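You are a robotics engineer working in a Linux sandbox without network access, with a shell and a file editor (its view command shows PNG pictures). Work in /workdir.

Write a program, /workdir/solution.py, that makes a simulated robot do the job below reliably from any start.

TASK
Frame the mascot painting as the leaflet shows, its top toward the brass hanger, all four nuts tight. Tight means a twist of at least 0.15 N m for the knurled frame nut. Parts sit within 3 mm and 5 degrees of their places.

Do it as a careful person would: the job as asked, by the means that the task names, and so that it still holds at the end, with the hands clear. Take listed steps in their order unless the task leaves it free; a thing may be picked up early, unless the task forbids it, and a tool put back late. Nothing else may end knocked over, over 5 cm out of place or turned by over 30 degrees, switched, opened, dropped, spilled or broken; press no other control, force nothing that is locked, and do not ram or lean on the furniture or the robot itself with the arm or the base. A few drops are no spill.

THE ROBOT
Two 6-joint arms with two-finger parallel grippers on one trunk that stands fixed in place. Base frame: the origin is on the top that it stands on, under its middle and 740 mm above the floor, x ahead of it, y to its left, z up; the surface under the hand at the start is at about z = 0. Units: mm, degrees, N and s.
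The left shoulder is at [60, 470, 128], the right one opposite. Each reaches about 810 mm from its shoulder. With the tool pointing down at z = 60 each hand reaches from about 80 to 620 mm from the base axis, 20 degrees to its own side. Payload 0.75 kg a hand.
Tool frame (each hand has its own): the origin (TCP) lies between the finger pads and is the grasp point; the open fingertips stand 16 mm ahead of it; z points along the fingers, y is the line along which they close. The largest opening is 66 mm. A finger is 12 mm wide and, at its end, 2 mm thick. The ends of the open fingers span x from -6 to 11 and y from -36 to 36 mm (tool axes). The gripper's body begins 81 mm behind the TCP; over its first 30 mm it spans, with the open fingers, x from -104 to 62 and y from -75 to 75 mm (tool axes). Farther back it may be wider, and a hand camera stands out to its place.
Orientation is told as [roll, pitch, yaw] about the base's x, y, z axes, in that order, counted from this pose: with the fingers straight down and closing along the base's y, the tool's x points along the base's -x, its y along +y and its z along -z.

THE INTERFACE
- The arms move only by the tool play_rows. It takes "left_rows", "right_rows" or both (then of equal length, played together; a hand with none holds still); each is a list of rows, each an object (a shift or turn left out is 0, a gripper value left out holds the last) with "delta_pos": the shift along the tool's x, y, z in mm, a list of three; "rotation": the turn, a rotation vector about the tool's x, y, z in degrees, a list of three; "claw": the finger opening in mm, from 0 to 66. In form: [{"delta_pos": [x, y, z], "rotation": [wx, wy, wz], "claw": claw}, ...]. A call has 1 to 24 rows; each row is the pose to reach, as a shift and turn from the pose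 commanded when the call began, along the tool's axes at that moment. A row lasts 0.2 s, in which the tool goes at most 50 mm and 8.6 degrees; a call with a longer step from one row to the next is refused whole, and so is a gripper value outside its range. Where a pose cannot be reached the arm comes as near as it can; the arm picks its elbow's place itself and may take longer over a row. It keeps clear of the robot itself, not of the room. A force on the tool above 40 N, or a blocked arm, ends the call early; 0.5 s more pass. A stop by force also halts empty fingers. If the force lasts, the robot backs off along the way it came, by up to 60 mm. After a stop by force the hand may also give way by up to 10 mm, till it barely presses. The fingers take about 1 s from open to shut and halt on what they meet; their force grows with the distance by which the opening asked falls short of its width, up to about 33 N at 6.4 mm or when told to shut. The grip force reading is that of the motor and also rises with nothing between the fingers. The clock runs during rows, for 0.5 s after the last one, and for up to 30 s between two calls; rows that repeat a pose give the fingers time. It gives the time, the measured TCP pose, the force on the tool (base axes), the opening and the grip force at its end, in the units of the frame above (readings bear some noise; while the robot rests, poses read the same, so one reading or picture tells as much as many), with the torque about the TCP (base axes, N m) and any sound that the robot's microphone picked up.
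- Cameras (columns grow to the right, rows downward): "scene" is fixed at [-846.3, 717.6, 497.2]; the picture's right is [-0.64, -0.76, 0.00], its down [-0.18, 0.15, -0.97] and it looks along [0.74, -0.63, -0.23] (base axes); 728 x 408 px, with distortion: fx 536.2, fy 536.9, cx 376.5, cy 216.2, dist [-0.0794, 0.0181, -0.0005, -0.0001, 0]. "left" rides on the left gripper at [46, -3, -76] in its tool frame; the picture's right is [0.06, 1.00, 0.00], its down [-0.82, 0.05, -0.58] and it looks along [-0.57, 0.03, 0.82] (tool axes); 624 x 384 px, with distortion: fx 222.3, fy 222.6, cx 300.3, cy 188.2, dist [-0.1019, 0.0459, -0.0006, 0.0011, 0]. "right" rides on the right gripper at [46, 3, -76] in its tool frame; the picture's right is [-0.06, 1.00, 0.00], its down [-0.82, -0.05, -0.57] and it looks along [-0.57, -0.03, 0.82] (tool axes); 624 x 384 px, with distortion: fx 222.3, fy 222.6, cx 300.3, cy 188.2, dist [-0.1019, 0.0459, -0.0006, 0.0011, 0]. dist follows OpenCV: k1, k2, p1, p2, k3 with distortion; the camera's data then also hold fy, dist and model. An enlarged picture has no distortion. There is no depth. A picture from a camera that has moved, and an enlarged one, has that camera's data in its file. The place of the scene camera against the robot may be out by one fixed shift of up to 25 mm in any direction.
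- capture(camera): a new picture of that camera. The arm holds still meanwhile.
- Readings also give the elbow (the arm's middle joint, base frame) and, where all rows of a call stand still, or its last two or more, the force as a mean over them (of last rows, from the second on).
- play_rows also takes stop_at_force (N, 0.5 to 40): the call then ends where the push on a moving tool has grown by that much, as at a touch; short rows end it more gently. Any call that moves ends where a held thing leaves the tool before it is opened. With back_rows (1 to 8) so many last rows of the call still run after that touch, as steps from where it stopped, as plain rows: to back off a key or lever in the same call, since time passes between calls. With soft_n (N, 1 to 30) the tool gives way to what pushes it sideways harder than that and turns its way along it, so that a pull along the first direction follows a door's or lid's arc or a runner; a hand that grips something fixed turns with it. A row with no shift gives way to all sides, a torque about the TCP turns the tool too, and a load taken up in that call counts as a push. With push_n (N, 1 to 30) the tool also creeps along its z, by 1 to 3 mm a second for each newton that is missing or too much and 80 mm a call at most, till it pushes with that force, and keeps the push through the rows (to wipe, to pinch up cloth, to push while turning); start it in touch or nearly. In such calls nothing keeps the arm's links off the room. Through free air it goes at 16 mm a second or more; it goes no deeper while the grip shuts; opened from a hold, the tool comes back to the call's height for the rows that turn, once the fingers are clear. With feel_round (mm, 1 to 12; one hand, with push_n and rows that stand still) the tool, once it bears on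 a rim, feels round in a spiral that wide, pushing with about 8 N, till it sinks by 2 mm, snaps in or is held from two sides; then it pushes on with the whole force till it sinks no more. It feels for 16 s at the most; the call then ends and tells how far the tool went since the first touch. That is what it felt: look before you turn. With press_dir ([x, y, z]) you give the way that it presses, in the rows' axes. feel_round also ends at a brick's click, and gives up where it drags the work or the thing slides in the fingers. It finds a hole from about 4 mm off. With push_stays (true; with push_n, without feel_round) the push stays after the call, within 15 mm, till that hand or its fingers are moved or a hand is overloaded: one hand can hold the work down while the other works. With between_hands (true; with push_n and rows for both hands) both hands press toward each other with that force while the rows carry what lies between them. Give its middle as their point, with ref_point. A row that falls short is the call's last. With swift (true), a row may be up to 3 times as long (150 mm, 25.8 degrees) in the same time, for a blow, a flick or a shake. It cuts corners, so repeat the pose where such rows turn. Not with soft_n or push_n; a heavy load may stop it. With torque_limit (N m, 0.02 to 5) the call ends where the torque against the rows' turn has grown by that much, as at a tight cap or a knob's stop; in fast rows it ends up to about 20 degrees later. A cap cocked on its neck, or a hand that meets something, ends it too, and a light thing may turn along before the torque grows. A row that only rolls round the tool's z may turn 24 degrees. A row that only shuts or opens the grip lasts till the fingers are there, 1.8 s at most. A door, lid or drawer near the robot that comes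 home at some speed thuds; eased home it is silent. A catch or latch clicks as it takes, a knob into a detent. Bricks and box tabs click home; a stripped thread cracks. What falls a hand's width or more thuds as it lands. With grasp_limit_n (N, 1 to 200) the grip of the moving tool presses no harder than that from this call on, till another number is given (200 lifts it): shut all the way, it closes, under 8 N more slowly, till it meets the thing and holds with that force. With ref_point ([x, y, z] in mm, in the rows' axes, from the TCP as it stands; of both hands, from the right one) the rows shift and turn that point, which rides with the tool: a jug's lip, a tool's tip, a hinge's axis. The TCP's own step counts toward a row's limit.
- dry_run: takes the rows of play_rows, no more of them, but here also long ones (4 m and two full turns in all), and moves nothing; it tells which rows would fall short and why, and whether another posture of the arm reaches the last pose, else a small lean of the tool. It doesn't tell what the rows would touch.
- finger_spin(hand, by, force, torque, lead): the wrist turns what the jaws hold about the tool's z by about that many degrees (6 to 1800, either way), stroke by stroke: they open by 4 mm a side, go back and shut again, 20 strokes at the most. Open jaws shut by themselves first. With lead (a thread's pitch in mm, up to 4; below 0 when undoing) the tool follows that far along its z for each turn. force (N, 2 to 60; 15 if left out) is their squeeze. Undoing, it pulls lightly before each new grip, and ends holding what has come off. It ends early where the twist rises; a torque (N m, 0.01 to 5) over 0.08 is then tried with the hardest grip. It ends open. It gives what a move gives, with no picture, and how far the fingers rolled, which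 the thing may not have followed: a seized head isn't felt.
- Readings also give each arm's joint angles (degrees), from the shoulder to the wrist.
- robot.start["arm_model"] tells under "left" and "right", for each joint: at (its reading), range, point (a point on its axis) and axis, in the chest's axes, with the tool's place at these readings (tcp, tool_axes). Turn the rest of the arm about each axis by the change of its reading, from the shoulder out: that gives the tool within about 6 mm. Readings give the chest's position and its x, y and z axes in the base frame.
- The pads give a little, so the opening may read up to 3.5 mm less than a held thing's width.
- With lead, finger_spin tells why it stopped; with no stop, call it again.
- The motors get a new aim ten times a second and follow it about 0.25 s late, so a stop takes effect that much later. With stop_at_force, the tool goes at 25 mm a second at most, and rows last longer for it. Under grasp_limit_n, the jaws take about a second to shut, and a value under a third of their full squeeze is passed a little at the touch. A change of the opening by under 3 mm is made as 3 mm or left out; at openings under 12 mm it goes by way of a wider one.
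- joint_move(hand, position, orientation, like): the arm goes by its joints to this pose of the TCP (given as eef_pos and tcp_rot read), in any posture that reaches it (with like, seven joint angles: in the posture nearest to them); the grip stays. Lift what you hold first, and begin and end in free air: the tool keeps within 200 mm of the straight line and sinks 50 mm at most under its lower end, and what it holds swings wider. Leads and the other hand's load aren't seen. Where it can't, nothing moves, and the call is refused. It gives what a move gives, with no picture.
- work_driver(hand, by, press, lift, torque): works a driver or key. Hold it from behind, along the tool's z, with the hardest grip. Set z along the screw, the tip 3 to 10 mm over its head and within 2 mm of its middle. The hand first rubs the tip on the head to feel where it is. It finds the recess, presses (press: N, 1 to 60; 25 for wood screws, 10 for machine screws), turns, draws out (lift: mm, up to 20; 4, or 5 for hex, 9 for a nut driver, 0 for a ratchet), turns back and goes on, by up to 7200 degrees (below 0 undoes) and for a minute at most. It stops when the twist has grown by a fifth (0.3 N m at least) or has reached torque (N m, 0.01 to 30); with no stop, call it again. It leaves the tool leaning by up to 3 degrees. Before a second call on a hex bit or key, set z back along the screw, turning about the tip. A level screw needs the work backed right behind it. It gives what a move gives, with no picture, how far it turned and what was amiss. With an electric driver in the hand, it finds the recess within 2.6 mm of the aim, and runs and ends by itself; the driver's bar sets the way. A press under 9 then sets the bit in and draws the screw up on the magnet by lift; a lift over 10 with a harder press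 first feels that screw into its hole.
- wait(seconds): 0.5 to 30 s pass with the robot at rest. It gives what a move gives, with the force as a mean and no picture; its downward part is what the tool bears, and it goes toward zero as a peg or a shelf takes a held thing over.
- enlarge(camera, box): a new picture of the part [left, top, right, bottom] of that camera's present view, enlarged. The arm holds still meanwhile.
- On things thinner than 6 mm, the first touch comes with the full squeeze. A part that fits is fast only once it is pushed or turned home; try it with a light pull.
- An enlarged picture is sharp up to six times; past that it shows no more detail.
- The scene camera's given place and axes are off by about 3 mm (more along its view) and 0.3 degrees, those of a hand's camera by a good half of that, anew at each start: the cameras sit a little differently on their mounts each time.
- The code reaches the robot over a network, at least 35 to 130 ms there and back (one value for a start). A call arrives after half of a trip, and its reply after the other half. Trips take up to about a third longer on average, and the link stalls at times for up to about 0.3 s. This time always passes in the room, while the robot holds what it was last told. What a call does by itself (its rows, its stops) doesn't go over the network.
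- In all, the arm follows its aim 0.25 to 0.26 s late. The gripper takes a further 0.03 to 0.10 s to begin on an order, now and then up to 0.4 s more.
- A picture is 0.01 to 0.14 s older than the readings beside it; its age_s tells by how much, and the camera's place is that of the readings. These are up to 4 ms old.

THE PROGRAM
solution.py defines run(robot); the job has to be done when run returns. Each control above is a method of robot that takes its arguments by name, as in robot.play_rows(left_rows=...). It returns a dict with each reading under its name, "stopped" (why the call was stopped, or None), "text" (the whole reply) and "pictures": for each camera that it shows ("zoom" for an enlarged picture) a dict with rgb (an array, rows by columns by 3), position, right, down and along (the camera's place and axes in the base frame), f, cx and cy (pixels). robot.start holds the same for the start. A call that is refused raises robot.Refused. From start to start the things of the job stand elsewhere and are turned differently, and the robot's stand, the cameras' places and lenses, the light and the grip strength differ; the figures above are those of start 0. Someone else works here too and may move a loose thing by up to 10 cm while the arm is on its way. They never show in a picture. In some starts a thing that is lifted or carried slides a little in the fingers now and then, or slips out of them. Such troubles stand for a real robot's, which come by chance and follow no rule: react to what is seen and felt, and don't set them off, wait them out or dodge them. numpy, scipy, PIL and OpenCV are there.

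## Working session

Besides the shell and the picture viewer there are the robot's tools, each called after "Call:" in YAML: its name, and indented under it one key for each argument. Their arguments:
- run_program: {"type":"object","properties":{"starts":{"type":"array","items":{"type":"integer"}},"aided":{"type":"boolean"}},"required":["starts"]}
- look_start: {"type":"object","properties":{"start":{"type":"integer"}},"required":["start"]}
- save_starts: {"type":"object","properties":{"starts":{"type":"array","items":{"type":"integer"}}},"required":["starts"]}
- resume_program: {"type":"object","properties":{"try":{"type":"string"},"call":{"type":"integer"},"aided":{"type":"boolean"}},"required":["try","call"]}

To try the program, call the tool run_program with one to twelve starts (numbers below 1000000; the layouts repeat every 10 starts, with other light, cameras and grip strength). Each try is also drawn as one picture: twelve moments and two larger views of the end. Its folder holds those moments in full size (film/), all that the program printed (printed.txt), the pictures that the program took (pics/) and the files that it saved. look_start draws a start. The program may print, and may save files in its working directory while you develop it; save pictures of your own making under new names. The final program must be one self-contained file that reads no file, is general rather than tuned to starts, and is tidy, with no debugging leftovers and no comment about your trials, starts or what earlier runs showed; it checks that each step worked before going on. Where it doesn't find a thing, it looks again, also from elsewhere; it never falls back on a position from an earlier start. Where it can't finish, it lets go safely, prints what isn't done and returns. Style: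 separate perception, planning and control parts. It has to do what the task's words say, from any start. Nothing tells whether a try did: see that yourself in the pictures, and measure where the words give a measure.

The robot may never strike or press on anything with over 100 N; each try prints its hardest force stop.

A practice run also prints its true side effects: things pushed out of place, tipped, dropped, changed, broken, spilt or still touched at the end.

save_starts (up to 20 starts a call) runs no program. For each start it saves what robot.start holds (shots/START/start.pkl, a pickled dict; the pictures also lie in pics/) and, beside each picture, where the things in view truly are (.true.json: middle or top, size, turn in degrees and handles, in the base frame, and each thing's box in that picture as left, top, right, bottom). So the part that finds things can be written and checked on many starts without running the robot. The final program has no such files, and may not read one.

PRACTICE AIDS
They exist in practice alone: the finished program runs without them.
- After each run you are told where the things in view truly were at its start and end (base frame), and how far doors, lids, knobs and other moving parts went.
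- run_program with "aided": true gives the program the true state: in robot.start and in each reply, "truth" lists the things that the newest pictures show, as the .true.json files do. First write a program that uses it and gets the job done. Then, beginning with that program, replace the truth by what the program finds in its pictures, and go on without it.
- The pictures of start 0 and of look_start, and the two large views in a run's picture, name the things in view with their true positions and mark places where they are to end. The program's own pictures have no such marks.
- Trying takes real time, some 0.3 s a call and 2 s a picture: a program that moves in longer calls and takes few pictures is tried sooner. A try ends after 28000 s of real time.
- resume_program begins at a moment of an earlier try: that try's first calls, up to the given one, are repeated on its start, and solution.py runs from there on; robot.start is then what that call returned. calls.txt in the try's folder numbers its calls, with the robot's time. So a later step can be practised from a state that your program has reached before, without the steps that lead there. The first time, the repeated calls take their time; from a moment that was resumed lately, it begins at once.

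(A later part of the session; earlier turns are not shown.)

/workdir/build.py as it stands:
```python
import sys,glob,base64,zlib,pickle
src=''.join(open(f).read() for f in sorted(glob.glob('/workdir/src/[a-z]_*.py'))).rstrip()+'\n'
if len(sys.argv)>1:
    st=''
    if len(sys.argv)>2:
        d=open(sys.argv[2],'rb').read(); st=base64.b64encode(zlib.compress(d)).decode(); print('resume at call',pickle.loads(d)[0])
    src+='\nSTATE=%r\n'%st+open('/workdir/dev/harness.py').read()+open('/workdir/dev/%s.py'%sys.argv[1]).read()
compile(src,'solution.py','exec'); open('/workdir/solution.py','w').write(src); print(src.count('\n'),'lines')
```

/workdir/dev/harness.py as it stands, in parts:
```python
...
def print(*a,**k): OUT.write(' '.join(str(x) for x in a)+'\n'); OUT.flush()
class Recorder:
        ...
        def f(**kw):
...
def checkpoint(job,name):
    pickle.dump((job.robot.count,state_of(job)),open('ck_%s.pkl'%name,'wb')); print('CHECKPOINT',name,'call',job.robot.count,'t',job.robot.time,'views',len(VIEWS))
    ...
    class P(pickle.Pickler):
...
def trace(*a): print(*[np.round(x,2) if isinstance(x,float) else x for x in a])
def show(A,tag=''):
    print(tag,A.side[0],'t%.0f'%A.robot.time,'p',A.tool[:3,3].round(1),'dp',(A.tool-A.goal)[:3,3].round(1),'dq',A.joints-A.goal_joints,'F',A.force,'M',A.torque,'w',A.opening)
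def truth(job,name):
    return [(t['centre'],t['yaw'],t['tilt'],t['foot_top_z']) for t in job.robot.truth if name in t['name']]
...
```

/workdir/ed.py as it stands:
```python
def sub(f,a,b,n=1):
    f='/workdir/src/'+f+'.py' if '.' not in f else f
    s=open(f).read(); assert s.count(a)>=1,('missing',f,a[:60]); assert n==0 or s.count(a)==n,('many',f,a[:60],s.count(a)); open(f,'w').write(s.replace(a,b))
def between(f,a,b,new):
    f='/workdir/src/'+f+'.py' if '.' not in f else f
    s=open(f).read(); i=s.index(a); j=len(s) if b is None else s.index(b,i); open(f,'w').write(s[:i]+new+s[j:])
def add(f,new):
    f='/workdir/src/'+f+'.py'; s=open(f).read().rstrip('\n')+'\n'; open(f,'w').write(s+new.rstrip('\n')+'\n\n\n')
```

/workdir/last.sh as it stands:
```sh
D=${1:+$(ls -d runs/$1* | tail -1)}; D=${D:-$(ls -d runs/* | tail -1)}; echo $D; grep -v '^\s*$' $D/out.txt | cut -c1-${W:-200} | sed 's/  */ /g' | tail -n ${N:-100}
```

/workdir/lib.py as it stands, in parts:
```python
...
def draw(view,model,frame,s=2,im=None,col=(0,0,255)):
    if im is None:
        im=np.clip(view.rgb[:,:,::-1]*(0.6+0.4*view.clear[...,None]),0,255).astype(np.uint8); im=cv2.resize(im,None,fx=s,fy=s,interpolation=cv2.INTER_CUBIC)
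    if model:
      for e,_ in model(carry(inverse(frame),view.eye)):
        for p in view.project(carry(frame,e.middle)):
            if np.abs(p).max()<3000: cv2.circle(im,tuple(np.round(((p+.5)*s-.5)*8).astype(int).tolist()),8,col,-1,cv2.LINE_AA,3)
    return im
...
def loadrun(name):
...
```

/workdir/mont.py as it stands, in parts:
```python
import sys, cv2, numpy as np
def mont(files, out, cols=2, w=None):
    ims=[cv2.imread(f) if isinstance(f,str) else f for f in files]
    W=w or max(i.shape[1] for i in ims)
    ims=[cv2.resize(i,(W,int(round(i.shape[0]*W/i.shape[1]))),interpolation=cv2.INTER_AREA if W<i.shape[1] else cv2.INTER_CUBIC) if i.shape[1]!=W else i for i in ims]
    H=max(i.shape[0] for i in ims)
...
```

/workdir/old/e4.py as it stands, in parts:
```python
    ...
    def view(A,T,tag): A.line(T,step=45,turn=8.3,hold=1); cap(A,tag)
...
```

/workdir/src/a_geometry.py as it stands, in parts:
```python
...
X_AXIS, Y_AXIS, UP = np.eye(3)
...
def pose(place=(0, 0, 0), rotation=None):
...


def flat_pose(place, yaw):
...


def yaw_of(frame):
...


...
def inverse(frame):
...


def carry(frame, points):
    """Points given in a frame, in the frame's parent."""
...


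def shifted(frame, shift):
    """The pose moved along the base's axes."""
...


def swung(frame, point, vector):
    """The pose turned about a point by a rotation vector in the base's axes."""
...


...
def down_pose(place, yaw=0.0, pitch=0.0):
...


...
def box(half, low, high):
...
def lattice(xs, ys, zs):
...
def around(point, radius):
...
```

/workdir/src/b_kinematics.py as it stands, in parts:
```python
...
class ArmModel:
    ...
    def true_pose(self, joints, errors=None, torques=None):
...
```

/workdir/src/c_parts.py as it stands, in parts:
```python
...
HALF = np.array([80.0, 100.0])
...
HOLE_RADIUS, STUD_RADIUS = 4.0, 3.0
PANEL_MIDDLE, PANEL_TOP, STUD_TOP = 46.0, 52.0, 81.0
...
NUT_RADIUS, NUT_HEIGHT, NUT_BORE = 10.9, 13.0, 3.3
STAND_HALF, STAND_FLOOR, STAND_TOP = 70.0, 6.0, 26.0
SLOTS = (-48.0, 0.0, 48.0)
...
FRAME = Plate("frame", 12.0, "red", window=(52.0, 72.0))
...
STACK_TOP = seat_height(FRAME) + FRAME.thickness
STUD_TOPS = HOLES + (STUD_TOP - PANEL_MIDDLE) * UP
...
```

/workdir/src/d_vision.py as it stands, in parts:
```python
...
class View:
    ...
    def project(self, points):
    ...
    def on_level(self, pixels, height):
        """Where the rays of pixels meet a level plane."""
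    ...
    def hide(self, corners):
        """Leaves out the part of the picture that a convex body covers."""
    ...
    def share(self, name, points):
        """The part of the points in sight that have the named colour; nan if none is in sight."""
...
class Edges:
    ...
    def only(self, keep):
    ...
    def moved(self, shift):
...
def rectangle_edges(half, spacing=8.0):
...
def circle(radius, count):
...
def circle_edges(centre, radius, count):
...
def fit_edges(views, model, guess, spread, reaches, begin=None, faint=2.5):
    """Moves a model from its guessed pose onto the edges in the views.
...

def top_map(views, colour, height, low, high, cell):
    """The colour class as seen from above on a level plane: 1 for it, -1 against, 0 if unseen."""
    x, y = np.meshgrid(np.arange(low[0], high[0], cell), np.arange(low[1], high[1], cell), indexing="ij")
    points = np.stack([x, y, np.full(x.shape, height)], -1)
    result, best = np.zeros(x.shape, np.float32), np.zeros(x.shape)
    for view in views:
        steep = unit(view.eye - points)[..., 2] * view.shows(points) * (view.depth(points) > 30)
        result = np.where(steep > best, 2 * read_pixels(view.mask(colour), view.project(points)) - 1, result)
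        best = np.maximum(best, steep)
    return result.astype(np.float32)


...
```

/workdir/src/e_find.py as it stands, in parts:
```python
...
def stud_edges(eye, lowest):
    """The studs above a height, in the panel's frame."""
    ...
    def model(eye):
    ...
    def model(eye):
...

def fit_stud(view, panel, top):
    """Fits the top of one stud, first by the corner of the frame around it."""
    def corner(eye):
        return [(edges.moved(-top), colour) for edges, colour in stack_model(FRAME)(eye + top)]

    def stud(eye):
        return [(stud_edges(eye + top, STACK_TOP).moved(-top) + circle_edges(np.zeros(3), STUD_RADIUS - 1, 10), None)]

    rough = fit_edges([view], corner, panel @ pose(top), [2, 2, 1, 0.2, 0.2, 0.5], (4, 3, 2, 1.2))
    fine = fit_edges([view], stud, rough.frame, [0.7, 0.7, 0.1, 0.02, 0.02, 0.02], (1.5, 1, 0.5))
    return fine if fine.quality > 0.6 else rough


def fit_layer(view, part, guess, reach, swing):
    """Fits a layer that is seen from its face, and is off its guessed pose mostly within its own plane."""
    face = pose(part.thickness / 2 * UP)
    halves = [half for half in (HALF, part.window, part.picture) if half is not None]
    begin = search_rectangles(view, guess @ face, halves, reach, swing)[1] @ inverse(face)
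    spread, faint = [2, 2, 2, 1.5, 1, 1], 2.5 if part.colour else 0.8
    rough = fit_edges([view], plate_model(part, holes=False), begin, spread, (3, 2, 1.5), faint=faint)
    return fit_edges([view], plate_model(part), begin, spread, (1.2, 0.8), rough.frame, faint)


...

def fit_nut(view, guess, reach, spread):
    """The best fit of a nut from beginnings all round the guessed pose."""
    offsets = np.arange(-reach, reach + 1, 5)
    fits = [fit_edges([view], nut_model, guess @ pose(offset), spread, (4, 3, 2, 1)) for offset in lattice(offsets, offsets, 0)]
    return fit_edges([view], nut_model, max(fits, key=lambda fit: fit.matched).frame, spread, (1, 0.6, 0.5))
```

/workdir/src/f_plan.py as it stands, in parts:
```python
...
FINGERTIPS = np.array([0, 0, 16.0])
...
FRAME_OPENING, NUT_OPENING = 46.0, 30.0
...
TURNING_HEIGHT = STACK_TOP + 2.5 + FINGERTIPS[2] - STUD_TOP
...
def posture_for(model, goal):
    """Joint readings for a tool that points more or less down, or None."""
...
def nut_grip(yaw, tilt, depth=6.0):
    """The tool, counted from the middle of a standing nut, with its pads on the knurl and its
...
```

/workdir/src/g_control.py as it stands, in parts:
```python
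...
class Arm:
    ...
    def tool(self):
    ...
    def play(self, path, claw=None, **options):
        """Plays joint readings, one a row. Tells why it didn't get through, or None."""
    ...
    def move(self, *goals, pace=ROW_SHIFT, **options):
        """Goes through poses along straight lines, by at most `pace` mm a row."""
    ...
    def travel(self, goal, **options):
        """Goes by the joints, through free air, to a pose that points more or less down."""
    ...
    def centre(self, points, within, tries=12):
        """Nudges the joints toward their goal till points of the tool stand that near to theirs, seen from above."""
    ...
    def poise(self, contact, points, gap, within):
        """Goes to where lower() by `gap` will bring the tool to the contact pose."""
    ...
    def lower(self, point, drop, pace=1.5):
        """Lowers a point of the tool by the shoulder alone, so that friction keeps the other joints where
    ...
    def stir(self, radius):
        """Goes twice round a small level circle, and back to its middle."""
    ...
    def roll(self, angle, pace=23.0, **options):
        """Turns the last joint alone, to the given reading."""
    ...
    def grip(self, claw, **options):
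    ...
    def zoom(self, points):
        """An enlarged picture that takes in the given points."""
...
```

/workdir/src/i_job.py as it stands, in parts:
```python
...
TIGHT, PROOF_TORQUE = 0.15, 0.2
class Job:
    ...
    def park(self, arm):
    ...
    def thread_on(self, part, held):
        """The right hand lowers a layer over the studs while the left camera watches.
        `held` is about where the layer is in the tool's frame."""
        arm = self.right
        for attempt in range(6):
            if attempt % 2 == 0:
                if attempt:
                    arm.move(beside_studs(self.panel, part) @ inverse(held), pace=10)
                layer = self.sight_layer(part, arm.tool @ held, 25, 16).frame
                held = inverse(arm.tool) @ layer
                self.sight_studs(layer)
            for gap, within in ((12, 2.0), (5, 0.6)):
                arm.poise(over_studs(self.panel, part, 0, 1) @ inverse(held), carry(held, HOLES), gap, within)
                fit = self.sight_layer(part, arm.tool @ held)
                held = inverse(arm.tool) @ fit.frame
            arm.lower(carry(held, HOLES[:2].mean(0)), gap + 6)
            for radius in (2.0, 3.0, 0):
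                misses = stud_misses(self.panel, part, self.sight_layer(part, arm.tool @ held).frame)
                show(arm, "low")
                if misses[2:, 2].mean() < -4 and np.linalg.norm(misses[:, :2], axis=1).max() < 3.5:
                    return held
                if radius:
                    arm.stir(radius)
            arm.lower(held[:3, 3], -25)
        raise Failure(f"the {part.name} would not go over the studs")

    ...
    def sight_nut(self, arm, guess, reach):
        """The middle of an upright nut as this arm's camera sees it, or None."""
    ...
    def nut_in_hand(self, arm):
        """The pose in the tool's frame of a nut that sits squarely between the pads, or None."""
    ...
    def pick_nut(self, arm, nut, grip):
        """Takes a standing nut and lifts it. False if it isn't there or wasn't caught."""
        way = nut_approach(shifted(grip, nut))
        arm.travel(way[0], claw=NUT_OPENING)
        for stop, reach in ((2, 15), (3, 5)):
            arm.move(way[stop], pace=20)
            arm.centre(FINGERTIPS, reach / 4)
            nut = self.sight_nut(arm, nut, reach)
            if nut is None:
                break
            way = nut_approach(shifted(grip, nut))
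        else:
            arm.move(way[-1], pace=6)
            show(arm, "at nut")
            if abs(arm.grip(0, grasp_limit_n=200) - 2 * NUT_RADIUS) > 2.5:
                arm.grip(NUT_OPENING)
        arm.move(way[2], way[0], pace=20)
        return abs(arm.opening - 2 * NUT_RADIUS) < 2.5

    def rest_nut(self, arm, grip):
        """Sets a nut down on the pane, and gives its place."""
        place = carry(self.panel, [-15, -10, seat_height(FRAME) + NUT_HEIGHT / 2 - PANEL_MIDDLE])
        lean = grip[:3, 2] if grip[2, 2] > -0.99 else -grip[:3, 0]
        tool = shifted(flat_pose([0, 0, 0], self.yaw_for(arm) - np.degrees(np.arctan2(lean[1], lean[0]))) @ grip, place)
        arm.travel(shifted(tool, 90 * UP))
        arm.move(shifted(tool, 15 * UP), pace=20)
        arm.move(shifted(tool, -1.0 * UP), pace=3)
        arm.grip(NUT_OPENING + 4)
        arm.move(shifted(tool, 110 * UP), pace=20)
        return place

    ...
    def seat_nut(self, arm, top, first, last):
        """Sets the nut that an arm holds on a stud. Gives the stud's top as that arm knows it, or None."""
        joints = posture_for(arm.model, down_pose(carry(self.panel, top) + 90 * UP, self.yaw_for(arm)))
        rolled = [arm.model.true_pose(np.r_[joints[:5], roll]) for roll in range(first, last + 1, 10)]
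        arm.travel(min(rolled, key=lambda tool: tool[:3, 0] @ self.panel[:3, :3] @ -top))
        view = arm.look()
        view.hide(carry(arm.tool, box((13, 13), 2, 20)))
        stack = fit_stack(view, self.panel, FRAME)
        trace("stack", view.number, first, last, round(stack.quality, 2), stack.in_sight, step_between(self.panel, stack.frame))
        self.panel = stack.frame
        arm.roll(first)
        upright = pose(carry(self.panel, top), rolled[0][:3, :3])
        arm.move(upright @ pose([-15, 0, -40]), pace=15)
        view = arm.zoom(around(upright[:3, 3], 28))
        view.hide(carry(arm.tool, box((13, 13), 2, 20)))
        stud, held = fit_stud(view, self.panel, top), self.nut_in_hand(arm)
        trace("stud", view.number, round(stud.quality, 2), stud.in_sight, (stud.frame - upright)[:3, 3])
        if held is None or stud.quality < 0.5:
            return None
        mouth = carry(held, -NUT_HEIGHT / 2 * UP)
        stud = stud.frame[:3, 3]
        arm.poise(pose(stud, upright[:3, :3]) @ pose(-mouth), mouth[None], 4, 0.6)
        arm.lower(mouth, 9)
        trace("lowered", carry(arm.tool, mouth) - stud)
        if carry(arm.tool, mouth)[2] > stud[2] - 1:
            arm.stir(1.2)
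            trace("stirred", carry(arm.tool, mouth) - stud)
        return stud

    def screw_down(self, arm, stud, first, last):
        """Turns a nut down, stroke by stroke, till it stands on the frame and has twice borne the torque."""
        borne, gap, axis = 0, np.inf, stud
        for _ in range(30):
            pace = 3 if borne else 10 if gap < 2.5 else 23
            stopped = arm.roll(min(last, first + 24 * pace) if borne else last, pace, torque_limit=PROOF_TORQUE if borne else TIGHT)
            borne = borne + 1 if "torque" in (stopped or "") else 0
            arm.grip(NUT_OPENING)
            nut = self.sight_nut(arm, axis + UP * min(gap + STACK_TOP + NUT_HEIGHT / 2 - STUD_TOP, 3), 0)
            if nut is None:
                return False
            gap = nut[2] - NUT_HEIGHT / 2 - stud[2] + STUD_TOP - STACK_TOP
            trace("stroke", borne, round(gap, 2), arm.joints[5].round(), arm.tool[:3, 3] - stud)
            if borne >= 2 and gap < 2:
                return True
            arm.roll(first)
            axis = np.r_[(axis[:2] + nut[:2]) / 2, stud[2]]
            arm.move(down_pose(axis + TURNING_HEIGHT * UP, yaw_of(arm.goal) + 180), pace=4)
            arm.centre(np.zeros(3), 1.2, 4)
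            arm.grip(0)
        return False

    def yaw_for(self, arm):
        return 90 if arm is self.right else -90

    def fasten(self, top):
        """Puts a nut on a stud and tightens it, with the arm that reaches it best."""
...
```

```bash
cd /workdir && cat t7.py; N=70 sh last.sh 025; cat dev/x8.py; ls runs | tail -8
```

```text
from lib import *
ims=[]
for run,i,k in (('022',7,1),('024',7,0),('025',7,0),('025',43,0)):
    st,log,V=loadrun(run); v=V[i]; top=STUD_TOPS[k]; P=flat_pose([157.5,49.5,46],-0.7)
    if i==7: v.hide(carry(v.tool, box((13, 13), 2, 20)))
    contour=rectangle_edges(HALF,3)+rectangle_edges(FRAME.window,3).flipped(); contour=contour.only(np.linalg.norm(contour.middle-HOLES[k],axis=1)<50).moved(-HOLES[k])
    mid=(STACK_TOP-6-STUD_TOP)*UP
    red=lambda eye:[(outline(contour,12,eye-mid).moved(mid),'red')]
    rim=lambda eye:[(near_rim(contour+circle_edges(np.zeros(3),4,12),12,eye-mid).moved(mid),None)]
    stud=lambda eye:[(stud_edges(eye + top, STACK_TOP).moved(-top) + circle_edges(np.zeros(3), STUD_RADIUS - 1, 10), None)]
    g=P@pose(top); sp=[3,3,3,.3,.3,1]
    a=fit_edges([v],red,g,sp,(6,4,3,2,1.2,.7)); b=fit_edges([v],rim,g,sp,(1,.6,.4),a.frame); c=fit_edges([v],stud,b.frame,[.7,.7,.02,.02,.02,.02],(1.5,1,.5))
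    print(run,[(round(f.quality,2),f.frame[:3,3]) for f in (a,b,c)])
    ims.append(draw(v,stud,c.frame,1,draw(v,rim,b.frame,1,col=(255,255,0)),col=(0,255,0)))
mont(ims,'m.png',2,624)
st,log,V=loadrun('022')
for i in range(8,17):
    v=V[i]; f=fit_nut(v,v.tool@inverse(nut_grip(0,0))@pose([0,0,-4]),0,[3,3,3,1,1,.01]); print(f.frame[:3,3],end='')
for run in ('024','025'):
    st,log,V=loadrun(run); v=V[8]; f=fit_nut(v,v.tool@inverse(nut_grip(0,0)),0,[3,3,3,1,10,.01]); print('\n',run,f.quality,(inverse(v.tool)@f.frame)[:3,2:].T)
runs/025_start4
0 right hand would fall short: row 13, 14, 15, 16, 17 (row 13: the arm would meet the robot's body; short by 0.0 mm and 17.0 degrees; another posture of the arm reaches the last pose)
-10 right hand would fall short: row 12, 13, 14, 15, 16, 17 (row 12: the arm would meet the robot's body; short by 0.0 mm and 6.0 degrees; another posture of the arm reaches the last pose)
-20 right hand would fall short: row 8, 9, 10, 11, 12, 13, 14, 15, 16, 17 (row 8: the arm would meet the robot's body; short by 0.0 mm and 21.0 degrees; another posture of the arm reaches the last pos
nut 3 0.86 36 [0.29 1.31 2.31]
nut 4 1.0 36 [-1.89 0.44 0.01]
nut 5 1.0 36 [-0.17 0.2 -0.17]
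at nut r t404 p [ -9. -219. 18.4] dp [-1.3 -1. -1.2] dq [ 0.15 0.07 0.25 0.32 -0.38 -0.42] F [-1. -0.2 -2. ] M [ 0.13 0.03 -0.05] w 30.0
CHECKPOINT nut0 call 263 t 407.4 views 6
stack 6 -30 160 0.8 66 [-3.15 -0.43 2.52 -0.24 -0.26 -0.13]
in hand 8 1.0 [-2.98 0.53 12.12] [-0.03 0. -1. ]
stud 7 1.0 21 [ 1.85 1.12 -0.95]
lowered [-0.24 0.26 -1.69]
nut 9 0.44 34 [-1.01 1.12 0.71]
nut 13 0.94 36 [0.77 0.62 2. ]
nut 14 0.94 36 [-1.49 0.28 -0.13]
nut 15 0.97 36 [ 0.09 0.26 -0.1 ]
at nut r t452 p [ 51.3 -109. 18.7] dp [-0.1 -0.1 -0.5] dq [-0.11 0.08 0. 0.27 -0.01 -0.28] F [-0.8 0.5 -0.3] M [ 0.08 -0.03 -0.06] w 30.0
nut 19 0.97 36 [0.48 0.96 2.06]
nut 20 0.97 36 [-1.54 0.1 -0.01]
nut 21 0.97 36 [-0.3 0.42 -0.17]
at nut r t476 p [ 53.5 -109.2 19.2] dp [ 0.9 -0.7 -0.1] dq [-0.14 -0.05 0.11 0.02 0.01 -0.06] F [ 0.1 -0.3 -0.2] M [ 0.08 -0.03 -0.01] w 30.0
nut 25 0.97 36 [0.18 1.14 1.44]
nut 26 0.97 36 [-1.4 0.18 0.56]
nut 27 0.97 36 [-0.17 0.29 -0.13]
at nut r t500 p [ 52.4 -108.6 19.4] dp [-0.2 -0.2 0.1] dq [-0.08 0. -0.02 0.27 0.09 -0.06] F [-0.2 1.5 -1. ] M [ 0.04 -0.03 -0.05] w 30.0
nut 31 0.97 36 [-0.14 1.7 1.81]
nut 32 0.97 36 [-1.34 0.14 0.41]
nut 33 0.0 36 [-5. -5. 0.]
nut 37 0.97 36 [1.09 0.97 2.03]
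nut 38 0.94 36 [-1.2 0.81 -0.08]
nut 39 0.97 36 [-0.18 0.41 -0.3 ]
at nut r t545 p [ 111.6 -122.5 18.9] dp [-0.1 -0.7 -0.3] dq [-0.11 -0.08 0.19 0.25 -0.11 -0.27] F [-0.4 -3.2 -1.7] M [ 0.04 -0.01 -0.01] w 30.0
CHECKPOINT nut0 call 368 t 549.0 views 40
stack 40 -30 160 0.8 66 [-0.8 -1.95 1.27 0. 0.04 0.29]
in hand 42 0.96 [-0.2 0.65 12.47] [-0.01 -0. -1. ]
stud 41 0.79 24 [ 1.1 2.19 -0.55]
lowered [-0.4 0.81 -2.92]
nut 43 0.28 36 [0.78 2.85 1.48]
Traceback (most recent call last):
 File "solution.py", line 1766, in run
 experiment(job)
 ~~~~~~~~~~^^^^^
 File "solution.py", line 1777, in experiment
 job.fasten(STUD_TOPS[i]); print([t for t in truth(job,'nut') if t[0][2]>50],truth(job,'back'))
 ~~~~~~~~~~^^^^^^^^^^^^^^
 File "solution.py", line 1706, in fasten
 raise Failure("a nut could not be screwed on")
<run_path>.Failure: a nut could not be screwed on
END t 572.9 calls 384 views 44 cpu 9
def holes(job,part,frame): return (carry(inverse(job.seen)@frame,HOLES-part.thickness/2*UP)-HOLES-(STUD_TOP-PANEL_MIDDLE)*UP)[[0,2]].round(1).tolist()
def experiment(job):
    L,R=job.left,job.right; part=PAINTING
    def rep(t): print(t,R.joints-R.goal_joints,holes(job,part,R.tool@job.held),'lead',R.lead)
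    for k in range(3):
        R.move(over_studs(job.seen,part,10,2)@inverse(job.held),pace=10); rep('moved'); g=R.goal_joints
        if k==0:
            for i in range(3): R.play([g]); rep('hold')
            for i in range(2):
                R.play([g + STICK * size * (-1) ** k for k, size in enumerate(np.linspace(1.5, 0.6, 8))] + [g]); rep('shake')
                for i in range(2): R.play([g]); rep('hold')
        for i in range(7):
            e=g-R.joints; R.lead=R.lead+0.6*e
            p=0.7*DRAG*np.clip(e/0.15,-1,1)
            R.play([g+p,g+p,g]); rep('int')
        R.move(shifted(R.goal,[10-20*k,-15,15]))
019_start9
020_start9
021_start4
021_start9
022_start4
023_start4
024_start4
025_start4
```

```bash
cd /workdir && cat > e1.py <<'EOF'
from ed import *
sub('d_vision','''def top_map(views''','''def fit_nearby(view, model, guess, spread, reach, pitch, reaches):
    """The best fit from beginnings all round the guessed pose, `pitch` apart."""
    offsets = pitch * np.arange(-(reach // pitch), reach // pitch + 1)
    fits = [fit_edges([view], model, guess @ pose(offset), spread, reaches) for offset in lattice(offsets, offsets, 0)]
    return max(fits, key=lambda fit: fit.matched)


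def top_map(views''')
between('e_find','def fit_stud(view','def fit_layer','''def fit_corner(view, guess, top):
    """Fits the corner of the frame around a stud. Poses are those of the stud's top."""
    hole = top * [1, 1, 0]
    rims = (rectangle_edges(HALF, 3) + rectangle_edges(FRAME.window, 3)).moved(-hole)
    edges = rims.only(np.linalg.norm(rims.middle, axis=1) < 50) + circle_edges(np.zeros(3), HOLE_RADIUS, 16)
    edges = edges.moved((STACK_TOP - STUD_TOP) * UP)
    return fit_nearby(view, lambda eye: [(edges, None)], guess, [2, 2, 1, 0.2, 0.2, 0.7], 4, 2, (1.6, 1.2, 0.8, 0.5, 0.4))


def fit_stud(view, corner, top):
    """Fits the top of a stud within the frame's hole, in which it has a millimetre of play."""
    def stud(eye):
        return [(stud_edges(eye + top, STACK_TOP).moved(-top) + circle_edges(np.zeros(3), STUD_RADIUS - 1, 10), None)]

    return fit_nearby(view, stud, corner, [0.7, 0.7, 0.02, 0.02, 0.02, 0.02], 1, 1, (1, 0.6, 0.4))


def is_bare(view, corner):
    """Whether the frame shows all round a stud, so that no nut is on it."""
    return view.share("red", carry(corner, circle(8, 16) + (STACK_TOP - STUD_TOP) * UP)) > 0.6


''')
between('e_find','def fit_nut(',None,'''def fit_nut(view, guess, reach, spread):
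    rough = fit_nearby(view, nut_model, guess, spread, reach, 5, (4, 3, 2, 1))
    return fit_edges([view], nut_model, rough.frame, spread, (1, 0.6, 0.5))


''')
EOF
python3 e1.py; cat > t7.py <<'EOF'
from lib import *
ims=[]
for run,i,k in (('022',7,1),('024',7,0),('025',7,0),('025',41,0)):
    st,log,V=loadrun(run); v=V[i]; top=STUD_TOPS[k]; P=flat_pose([157.5,49.5,46],-0.7)
    v.hide(carry(v.tool, box((13, 13), 2, 20)))
    for d in ([0,0,0],[2,-3,1.5],[-3,2,-1.5]):
        t=time.time(); a=fit_corner(v,shifted(P@pose(top),d),top); b=fit_stud(v,a.frame,top)
        print(run,[(round(f.quality,2),f.in_sight,f.frame[:3,3]) for f in (a,b)],is_bare(v,a.frame),view_s:=v.share("red", carry(a.frame, circle(8, 16) + (STACK_TOP - STUD_TOP) * UP)),round(time.time()-t,1))
    stud=lambda eye:[(stud_edges(eye + top, STACK_TOP).moved(-top) + circle_edges(np.zeros(3), STUD_RADIUS - 1, 10), None)]
    ims.append(draw(v,stud,b.frame,1,col=(0,255,0)))
mont(ims,'m.png',2,500)
EOF
python3 t7.py
```

```text
022 [(np.float64(0.82), np.int64(45), array([223.52, -38.42,  81.14])), (np.float64(1.0), np.int64(21), array([223.23, -38.21,  81.14]))] True 1.0 0.3
022 [(np.float64(0.8), np.int64(45), array([223.52, -38.42,  81.19])), (np.float64(1.0), np.int64(21), array([223.24, -38.2 ,  81.19]))] True 1.0 0.3
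022 [(np.float64(0.84), np.int64(45), array([223.51, -38.43,  81.07])), (np.float64(1.0), np.int64(21), array([223.22, -38.22,  81.07]))] True 1.0 0.3
024 [(np.float64(0.73), np.int64(52), array([ 90.06, -36.23,  81.77])), (np.float64(0.95), np.int64(20), array([ 89.81, -35.3 ,  81.77]))] True 1.0 0.3
024 [(np.float64(0.73), np.int64(52), array([ 90.07, -36.24,  81.82])), (np.float64(0.95), np.int64(20), array([ 89.82, -35.31,  81.82]))] True 1.0 0.3
024 [(np.float64(0.85), np.int64(52), array([ 89.83, -36.12,  80.91])), (np.float64(1.0), np.int64(20), array([ 89.7 , -35.08,  80.91]))] True 1.0 0.3
025 [(np.float64(0.76), np.int64(54), array([ 89.98, -36.34,  81.49])), (np.float64(1.0), np.int64(21), array([ 89.73, -35.41,  81.49]))] True 1.0 0.3
025 [(np.float64(0.76), np.int64(54), array([ 89.99, -36.35,  81.55])), (np.float64(1.0), np.int64(21), array([ 89.73, -35.42,  81.55]))] True 1.0 0.3
025 [(np.float64(0.8), np.int64(54), array([ 89.96, -36.33,  81.42])), (np.float64(1.0), np.int64(21), array([ 89.73, -35.39,  81.42]))] True 1.0 0.3
025 [(np.float64(0.63), np.int64(54), array([ 90.2 , -36.42,  81.47])), (np.float64(0.48), np.int64(21), array([ 90.68, -36.66,  81.47]))] False 0.3125 0.3
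025 [(np.float64(0.63), np.int64(54), array([ 90.21, -36.44,  81.54])), (np.float64(0.48), np.int64(21), array([ 90.68, -36.68,  81.54]))] False 0.3125 0.3
025 [(np.float64(0.63), np.int64(54), array([ 90.19, -36.41,  81.41])), (np.float64(0.48), np.int64(21), array([ 90.68, -36.65,  81.41]))] False 0.3125 0.2
```

View /workdir/m.png

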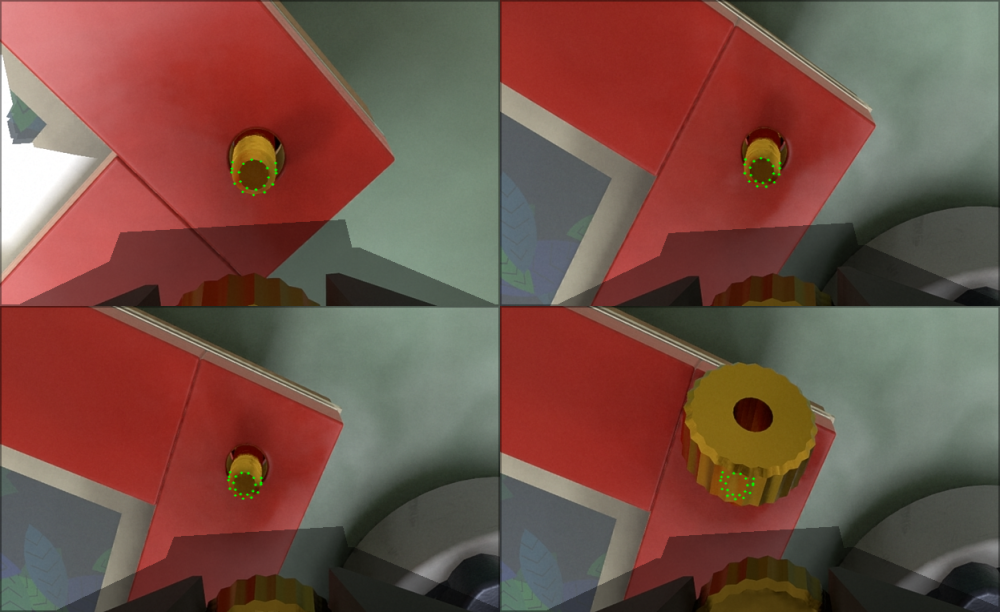

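```bash
cd /workdir && cat > e1.py <<'EOF'
from ed import *
between('e_find','def is_bare(','def fit_layer','''def is_bare(view, stud):
    """Whether a fitted stud is in plain sight, with no brass of a nut round it."""
    return stud.quality > 0.65 and view.share("brass", carry(stud.frame, circle(8, 16) + (STACK_TOP - STUD_TOP) * UP)) < 0.3


''')
sub('c_parts','STAND_HALF, STAND_FLOOR','NUT_WIDTHS = (17.5, 23.0)\nSTAND_HALF, STAND_FLOOR')
between('i_job','''            arm.move(way[-1], pace=6)
            show(arm, "at nut")''','    def rest_nut','''            arm.move(way[-1], pace=6)
            arm.centre(FINGERTIPS, 1.0, 3)
            show(arm, "at nut")
            arm.grip(0)
            if not self.holds_nut(arm):
                arm.grip(NUT_OPENING)
        arm.move(way[2], way[0], pace=20)
        return self.holds_nut(arm)

    def holds_nut(self, arm):
        return NUT_WIDTHS[0] < arm.opening < NUT_WIDTHS[1]

''')
between('i_job','''        self.panel = stack.frame
        arm.roll(first)''','    def yaw_for','''        self.panel = stack.frame
        stud = view.on_level(view.project(carry(self.panel, top)), STUD_TOP)
        arm.roll(first)
        for attempt in range(4):
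            arm.move(pose(stud, rolled[0][:3, :3]) @ pose([-15, 0, -40]), pace=15)
            view = arm.zoom(around(stud, 28))
            view.hide(carry(arm.tool, box((13, 13), 2, 20)))
            corner = fit_corner(view, pose(stud, self.panel[:3, :3]), top)
            fit, held = fit_stud(view, corner.frame, top), self.nut_in_hand(arm)
            trace("stud", view.number, round(corner.quality, 2), round(fit.quality, 2), fit.frame[:3, 3] - stud)
            if held is None or not is_bare(view, fit):
                return None
            stud, mouth = fit.frame[:3, 3], carry(held, -NUT_HEIGHT / 2 * UP)
            arm.poise(pose(stud, rolled[0][:3, :3]) @ pose(-mouth), mouth[None], 4, 0.5)
            arm.lower(mouth, 9.5)
            for radius, least in ((1.2, 2.2), (2.0, 1.8), (0, 1.5 - 0.3 * attempt)):
                trace("lowered", carry(arm.tool, mouth) - stud)
                if stud[2] - carry(arm.tool, mouth)[2] > least:
                    return stud
                if radius:
                    arm.stir(radius)
            arm.lower(mouth, -12)
        return None

    def start_thread(self, arm, angle):
        """Turns the nut that has just been set on, about its own axis and with a light push."""
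        axis = carry(arm.goal, self.held_nut[:3, 3])
        arm.move(*(swung(arm.goal, axis, -part * UP) for part in np.linspace(0, angle, int(angle / 6))[1:]))

    def screw_down(self, arm, stud, first, last):
        """Turns a nut down, stroke by stroke, till it stands on the frame and has twice borne the torque."""
        borne, gap, axis = 0, 6.0, stud
        for _ in range(30):
            end = arm.joints[5]
            arm.grip(NUT_OPENING)
            nut = self.sight_nut(arm, axis + UP * (gap + STACK_TOP + NUT_HEIGHT / 2 - STUD_TOP), 0)
            if nut is None:
                return False
            gap = nut[2] - NUT_HEIGHT / 2 - stud[2] + STUD_TOP - STACK_TOP
            trace("stroke", borne, round(gap, 2), arm.joints[5].round(), arm.tool[:3, 3] - stud, [t[0] for t in truth(self, "nut") if np.linalg.norm(t[0] - nut) < 20])
            if borne >= 2 and gap < 1.5:
                return True
            # Going back by whole sixths of a turn, the pads meet the knurl as they left it.
            start = end - 60 * ((end - first + 10) // 60)
            arm.roll(start)
            axis = np.r_[(axis[:2] + nut[:2]) / 2, stud[2]]
            arm.move(down_pose(axis + TURNING_HEIGHT * UP, yaw_of(arm.goal) + 180), pace=4)
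            arm.centre(np.zeros(3), 1.2, 4)
            arm.grip(0)
            pace = 3 if borne else 10 if gap < 2 else 23
            stopped = arm.roll(min(last, start + 24 * pace) if borne else last, pace, torque_limit=PROOF_TORQUE if borne else TIGHT)
            borne = borne + 1 if "torque" in (stopped or "") else 0
        return False

''')
sub('i_job','''> least:
                    return stud
''','''> least:
                    self.start_thread(arm, held, last - first)
                    return stud
''')
sub('i_job','''def start_thread(self, arm, angle):''','''def start_thread(self, arm, held, angle):''')
sub('i_job','self.held_nut[:3, 3]','held[:3, 3]')
EOF
python3 e1.py; cat > dev/x9.py <<'EOF'
def experiment(job):
    job.park(job.left)
    for i in (0,2,1,3):
        job.fasten(STUD_TOPS[i]); print([t for t in truth(job,'nut') if t[0][2]>50],truth(job,'back'))
        checkpoint(job,'tight%d'%i)
EOF
python3 build.py x9 runs/021_start4/ck_framed.pkl
```

```text
resume at call 241
1807 lines
```

Call:
resume_program:
  try: "021_start4"
  call: 241
  aided: true

```text
start 4: the program ran to its end; ended at 676 s after 176 calls; force stops 0; side effects: pf nut0 is still touched; picture: runs/026_start4/film.png
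truly, at the start (base frame, mm): mascot painting middle [177.0, 211.0, 86.0], turned -9.0 degrees; cream window mount middle [193.0, 306.0, 86.0], turned -9.0 degrees; clear acrylic pane middle [185.0, 258.0, 86.0], turned -9.0 degrees; red picture frame middle [215.0, -186.0, 6.0], turned -70.0 degrees; knurled frame nut middle [56.0, -112.0, 7.0], turned -102.0 degrees; knurled frame nut middle [76.0, -179.0, 7.0], turned -96.0 degrees; knurled frame nut middle [-2.0, -222.0, 7.0], turned -123.0 degrees; knurled frame nut middle [133.0, -340.0, 7.0], turned -87.0 degrees; leaflet middle [452.0, 186.0, 133.0], turned -76.0 degrees; frame back panel middle [174.0, 50.0, 61.0], turned -90.0 degrees; slotted sheet stand middle [185.0, 257.0, 13.0], turned -99.0 degrees
truly, at the end (base frame, mm): mascot painting middle [159.0, 47.0, 54.0], turned -90.0 degrees; cream window mount middle [160.0, 46.0, 56.0], turned -90.0 degrees; clear acrylic pane middle [160.0, 46.0, 59.0], turned -90.0 degrees; red picture frame middle [160.0, 46.0, 66.0], turned -90.0 degrees; knurled frame nut middle [229.0, 132.0, 88.0], turned -156.0 degrees; knurled frame nut middle [76.0, -179.0, 7.0], turned -96.0 degrees; knurled frame nut middle [94.0, -39.0, 79.0], turned -8.0 degrees; knurled frame nut middle [133.0, -340.0, 7.0], turned -87.0 degrees; frame back panel middle [174.0, 47.0, 61.0], turned -90.0 degrees; slotted sheet stand middle [185.0, 262.0, 13.0], turned -99.0 degrees; leaflet middle [452.0, 186.0, 133.0], turned -76.0 degrees
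```

```bash
cd /workdir && N=400 W=150 sh last.sh | grep -v '^nut' | head -90
```

```text
runs/026_start4
at nut r t403 p [ -7.6 -218.7 18.4] dp [ 0.2 -0.7 -1.1] dq [ 0.06 0.06 0.23 -0.12 -0.27 0.1 ] F [ 0.5 0.3 -2.3] M [-0.03 0. 0.05] w 30.0
CHECKPOINT nut0 call 260 t 407.0 views 6
stack 6 -30 160 0.82 66 [-2.48 -1.69 2.67 0.18 0.15 0.49]
in hand 8 1.0 [-0.72 0.62 11.67] [-0.01 -0. -1. ]
stud 7 0.74 0.95 [-0.45 3.37 0.8 ]
lowered [ 0.06 0.61 -3.66]
stroke 0 5.16 160.0 [ 0.4 -0.74 14.64] [[94.0, -39.0, 84.0]]
stroke 0 4.51 160.0 [ 0.85 -0.84 11.34] [[93.0, -38.0, 84.0]]
stroke 0 4.49 159.0 [ 1.07 0.25 11.39] [[93.0, -38.0, 83.0]]
stroke 0 3.62 159.0 [ 1.36 -0.65 11.23] [[94.0, -39.0, 83.0]]
stroke 0 3.11 160.0 [ 0.96 -0.64 11.22] [[93.0, -38.0, 82.0]]
stroke 0 2.7 159.0 [ 0.75 -1.04 10.94] [[94.0, -38.0, 82.0]]
stroke 0 2.25 160.0 [ 1.47 -0.35 11.12] [[94.0, -39.0, 81.0]]
stroke 0 1.73 159.0 [ 1.74 -0.75 10.63] [[94.0, -38.0, 81.0]]
stroke 0 1.32 160.0 [ 2.14 -1.16 10.35] [[95.0, -39.0, 80.0]]
stroke 0 0.56 159.0 [ 1.73 -1.45 10.16] [[94.0, -39.0, 80.0]]
stroke 0 -0.05 159.0 [ 2.12 -1.55 10.16] [[95.0, -39.0, 79.0]]
STOP stopped in row 19 (right hand): the torque grew by the amount asked; the commanded pose is now the measured one []
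stroke 1 -0.44 159.0 [ 1.65 -1.46 10.15] [[94.0, -38.0, 79.0]]
STOP stopped in row 3 (right hand): the torque grew by the amount asked; the commanded pose is now the measured one []
stroke 2 -0.99 -16.0 [ 1.55 -1.86 10.58] [[94.0, -39.0, 79.0]]
[([94.0, -39.0, 79.0], -8.0, 0, [72.0, 85.0])] [([174.0, 47.0, 61.0], -90.0, 0, [40.0, 81.0])]
CHECKPOINT tight0 call 355 t 564.7 views 22
at nut r t585 p [ 50.9 -108.7 19.4] dp [-0.5 0.2 0.3] dq [ 0.08 -0.12 0.12 0.01 -0.22 -0.24] F [-0.3 -1.5 0. ] M [ 0. -0.01 -0.02] w 30.3
at nut l t614 p [142.2 35.7 81.3] dp [ 0.4 -0. 2. ] dq [-0.1 -0.31 0.08 0.12 -0.07 -0.05] F [-0.1 1.6 0.1] M [ 0.05 0.1 -0.04] w 29.6
CHECKPOINT nut1 call 388 t 617.3 views 30
stack 30 -160 160 0.77 61 [ 2.84 3.62 1.33 -0.1 -0.1 -0.17]
in hand 32 1.0 [-1.54 0.66 13.61] [ 0.02 0. -1. ]
stud 31 0.79 0.95 [ 0.26 -2.16 0. ]
lowered [-0.31 -0.23 0.18]
lowered [ 0.3 -1.15 0.34]
lowered [ 0.3 -1.15 0.24]
in hand 34 0.79 [-1.68 0.66 14.01] [ 0.01 0. -1. ]
stud 33 0.82 0.95 [ 0.17 -0.18 0.68]
lowered [ 0.3 0.03 -1.14]
lowered [ 0.53 -0.77 -0.88]
lowered [ 0.3 -0.58 -0.91]
in hand 36 0.92 [-1.78 0.71 14.41] [-0.01 -0. -1. ]
stud 35 0.78 0.9 [ 0.02 -0.14 -0.13]
lowered [ 0.39 0.52 -1.17]
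lowered [ 0.81 -0.5 -0.9 ]
lowered [ 0.51 -0.7 -0.9 ]
Traceback (most recent call last):
 File "solution.py", line 1799, in run
 experiment(job)
 ~~~~~~~~~~^^^^^
 File "solution.py", line 1806, in experiment
 job.fasten(STUD_TOPS[i]); print([t for t in truth(job,'nut') if t[0][2]>50],truth(job,'back'))
 ~~~~~~~~~~^^^^^^^^^^^^^^
 File "solution.py", line 1727, in fasten
 stud = self.seat_nut(arm, top, *rolls)
 File "solution.py", line 1677, in seat_nut
 self.start_thread(arm, held, last - first)
 ~~~~~~~~~~~~~~~~~^^^^^^^^^^^^^^^^^^^^^^^^^
 File "solution.py", line 1687, in start_thread
 arm.move(*(swung(arm.goal, axis, -part * UP) for part in np.linspace(0, angle, int(angle / 6))[1:]))
 ~~~~~~~~^^^^^^^^^^^^^^^^^^^^^^^^^^^^^^^^^^^^^^^^^^^^^^^^^^^^^^^^^^^^^^^^^^^^^^^^^^^^^^^^^^^^^^^^^^^^
 File "solution.py", line 1181, in move
 raise Failure(f"the {self.side} arm can't reach {np.round(goals[-1][:3, 3])}")
<run_path>.Failure: the left arm can't reach [228. 133. 97.]
END t 676.2 calls 417 views 37 cpu 6
```

```bash
cd /workdir && cat > t7.py <<'EOF'
from lib import *
ims=[]
st,log,V=loadrun('026'); top=STUD_TOPS[2]; P=flat_pose([160,47,46],0)
stud=lambda eye:[(stud_edges(eye + top, STACK_TOP).moved(-top) + circle_edges(np.zeros(3), STUD_RADIUS - 1, 10), None)]
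for i in (31,35):
    v=V[i]; v.hide(carry(v.tool, box((13, 13), 2, 20)))
    a=fit_corner(v,P@pose(top),top); b=fit_stud(v,a.frame,top); print(b.frame[:3,3],v.tool[:3,3],v.tool[:3,0],v.tool[:3,2],v.joints)
    ims.append(draw(v,stud,b.frame,1,col=(0,255,0)))
    v=V[i+1]; f=fit_nut(v,v.tool@inverse(nut_grip(0,0)),0,[3,3,3,1,1,.01]); ims.append(draw(v,nut_model,f.frame,1,col=(0,255,0)))
mont(ims,'m.png',2,560)
print(V.meta[31]['mount'], V.meta[7]['mount'])
r=log[-1][2]; print(r['left_eef_pos'],r['left_contact_force'])
EOF
python3 t7.py
```

```text
[226.22 132.07  80.94] [217.62 144.88 121.7 ] [ 0.73 -0.69  0.  ] [ 0. -0. -1.] [  61.      2.17  108.03    8.03   69.49 -159.75]
[226.01 132.04  79.67] [218.21 143.61 121.33] [ 0.72 -0.69  0.  ] [ 0. -0. -1.] [  61.03    2.51  107.68    7.97   69.6  -160.  ]
[[  0.06  -0.82  -0.58  44.92]
 [  1.     0.04   0.04  -2.1 ]
 [ -0.01  -0.58   0.82 -76.22]
 [  0.     0.     0.     1.  ]] [[ -0.06  -0.82  -0.58  46.31]
 [  1.    -0.05  -0.04   5.07]
 [  0.    -0.58   0.82 -75.68]
 [  0.     0.     0.     1.  ]]
[221.3, 133.2, 104.0] [0.8, -1.1, 4.6]
```

View /workdir/m.png

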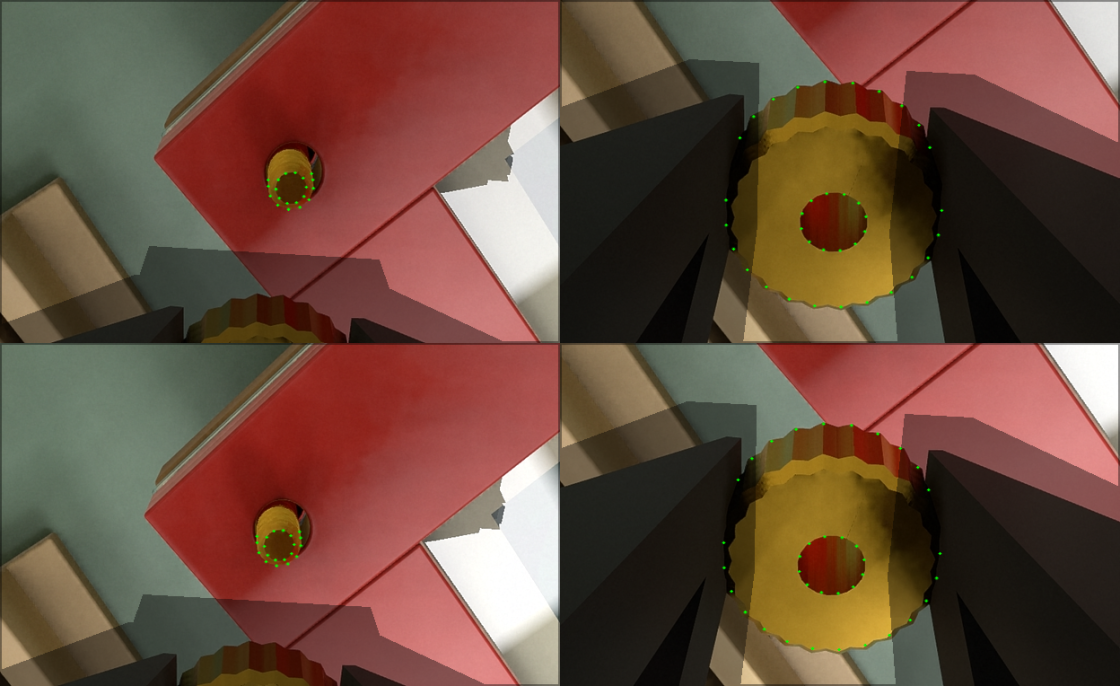

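```bash
cd /workdir && cat > dev/x10.py <<'EOF'
def experiment(job):
    A=job.left; top=STUD_TOPS[2]; stud=np.array([226.1,132.05,81]); P=flat_pose([160,47,46],0)
    joints = posture_for(A.model, down_pose(stud + 90 * UP, -90))
    def see(tag):
        v=A.zoom(around(stud,28)); v.hide(carry(A.tool, box((11, 11), 4, 17)))
        a=fit_corner(v,pose(stud),top); b=fit_stud(v,a.frame,top)
        s=v.on_level(v.project(b.frame[:3,3]),81)-stud
        print(tag,round(a.quality,2),round(b.quality,2),'z %.1f tang %.2f rad %.2f'%(a.frame[2,3],s@T,s@Rd),'tool',(A.tool[:3,3]-stud)@np.c_[T,Rd,UP])
    T=np.array([.9,.44,0]); Rd=np.array([.44,-.9,0])
    for roll in (-160,-70,20):
        R=A.model.true_pose(np.r_[joints[:5],roll])[:3,:3]
        A.travel(pose(stud+90*UP,R))
        G=pose(stud,R)@pose([-12,0,-42])
        for n,d in (('+T',T),('-T',-T),('+R',Rd),('-R',-Rd),('up',UP),('dn',-UP)):
            A.move(shifted(G,12*d),G,pace=8); see('%d %s'%(roll,n))
EOF
python3 build.py x10 runs/026_start4/ck_nut1.pkl
```

```text
resume at call 388
1817 lines
```

Call:
resume_program:
  try: "026_start4"
  call: 388
  aided: true

```text
start 4: the program ran to its end; ended at 672 s after 39 calls; force stops 0; side effects: none; picture: runs/027_start4/film.png
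truly, at the start (base frame, mm): mascot painting middle [177.0, 211.0, 86.0], turned -9.0 degrees; cream window mount middle [193.0, 306.0, 86.0], turned -9.0 degrees; clear acrylic pane middle [185.0, 258.0, 86.0], turned -9.0 degrees; red picture frame middle [215.0, -186.0, 6.0], turned -70.0 degrees; knurled frame nut middle [56.0, -112.0, 7.0], turned -102.0 degrees; knurled frame nut middle [76.0, -179.0, 7.0], turned -96.0 degrees; knurled frame nut middle [-2.0, -222.0, 7.0], turned -123.0 degrees; knurled frame nut middle [133.0, -340.0, 7.0], turned -87.0 degrees; leaflet middle [452.0, 186.0, 133.0], turned -76.0 degrees; frame back panel middle [174.0, 50.0, 61.0], turned -90.0 degrees; slotted sheet stand middle [185.0, 257.0, 13.0], turned -99.0 degrees
truly, at the end (base frame, mm):
```

```bash
cd /workdir && sh last.sh
```

```text
runs/027_start4
-160 +T 0.8 0.95 z 80.1 tang 0.88 rad -0.22 tool [ -4.34 -12.39 40.95]
-160 -T 0.76 1.0 z 80.3 tang 0.90 rad -0.13 tool [ -3.96 -12.44 41.36]
-160 +R 0.86 0.95 z 81.7 tang 0.90 rad -0.42 tool [-3.42 -9.73 42.5 ]
-160 -R 0.82 0.95 z 80.1 tang 0.95 rad -0.18 tool [ -4.24 -11.31 42.57]
-160 up 0.82 0.95 z 80.2 tang 1.04 rad -0.42 tool [ -4.12 -11.47 42.49]
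-160 dn 0.82 1.0 z 80.1 tang 0.83 rad -0.17 tool [ -3.9 -10.65 43.61]
-70 +T 0.94 1.0 z 80.8 tang 0.64 rad 0.31 tool [-11.13 3.14 41.53]
-70 -T 0.88 1.0 z 80.7 tang 0.52 rad 0.51 tool [-10.66 4.5 43.02]
-70 +R 0.87 1.0 z 81.7 tang 0.84 rad 0.58 tool [-10.35 5.37 41.85]
-70 -R 0.85 1.0 z 81.4 tang 0.31 rad 0.66 tool [-10.82 3.65 42.46]
-70 up 0.92 1.0 z 80.7 tang 0.47 rad 0.43 tool [-11.64 3.16 42.43]
-70 dn 0.87 1.0 z 81.5 tang 0.56 rad 0.65 tool [-11.08 6.45 42.79]
20 +T 0.86 1.0 z 80.8 tang 1.79 rad 0.68 tool [ 4.79 10.82 40.9 ]
20 -T 0.86 1.0 z 80.8 tang 1.80 rad 0.70 tool [ 4.43 10.88 41.2 ]
20 +R 0.84 0.95 z 82.3 tang 1.71 rad 0.77 tool [ 3.95 12.11 41.96]
20 -R 0.86 0.95 z 80.9 tang 1.68 rad 0.70 tool [ 4.24 11.65 41.97]
20 up 0.86 1.0 z 80.8 tang 1.76 rad 0.67 tool [ 4.26 11.58 41.68]
20 dn 0.84 1.0 z 80.8 tang 1.67 rad 0.82 tool [ 3.74 12.11 42.37]
END t 671.5 calls 427 views 18 cpu 7
```

```bash
cd /workdir && cat > dev/x10.py <<'EOF'
def experiment(job):
    A=job.left; top=STUD_TOPS[2]; stud=np.array([226.9,132.5,81])
    joints = posture_for(A.model, down_pose(stud + 90 * UP, -90))
    def corner(tag):
        v=A.zoom(around(stud,32)); v.hide(carry(A.tool, box((11, 11), 4, 17)))
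        a=fit_corner(v,pose(stud),top); s=v.on_level(v.project(a.frame[:3,3]),81)
        print(tag,v.number,round(a.quality,2),a.in_sight,'corner',s,'F',A.force,[t[0] for t in truth(job,'nut') if t[0][0]>200]); return v,a
    for roll in (-160,20):
        R=A.model.true_pose(np.r_[joints[:5],roll])[:3,:3]
        A.travel(pose(stud+90*UP,R))
        A.move(pose(stud,R)@pose([-15,0,-40]),pace=15)
        v,a=corner('view'); b=fit_stud(v,a.frame,top); stud=b.frame[:3,3]; print('stud',stud)
        held=job.nut_in_hand(A); mouth=carry(held,-NUT_HEIGHT/2*UP)
        A.poise(pose(stud,R)@pose(-mouth),mouth[None],4,.5); corner('poise'); print(carry(A.tool,mouth)-stud)
        for k in range(4):
            A.lower(mouth,3); corner('low'); print(carry(A.tool,mouth)-stud)
        job.nut_in_hand(A)
        A.lower(mouth,-14); A.move(pose(stud+90*UP,R))
EOF
python3 build.py x10 runs/026_start4/ck_nut1.pkl
```

```text
resume at call 388
1820 lines
```

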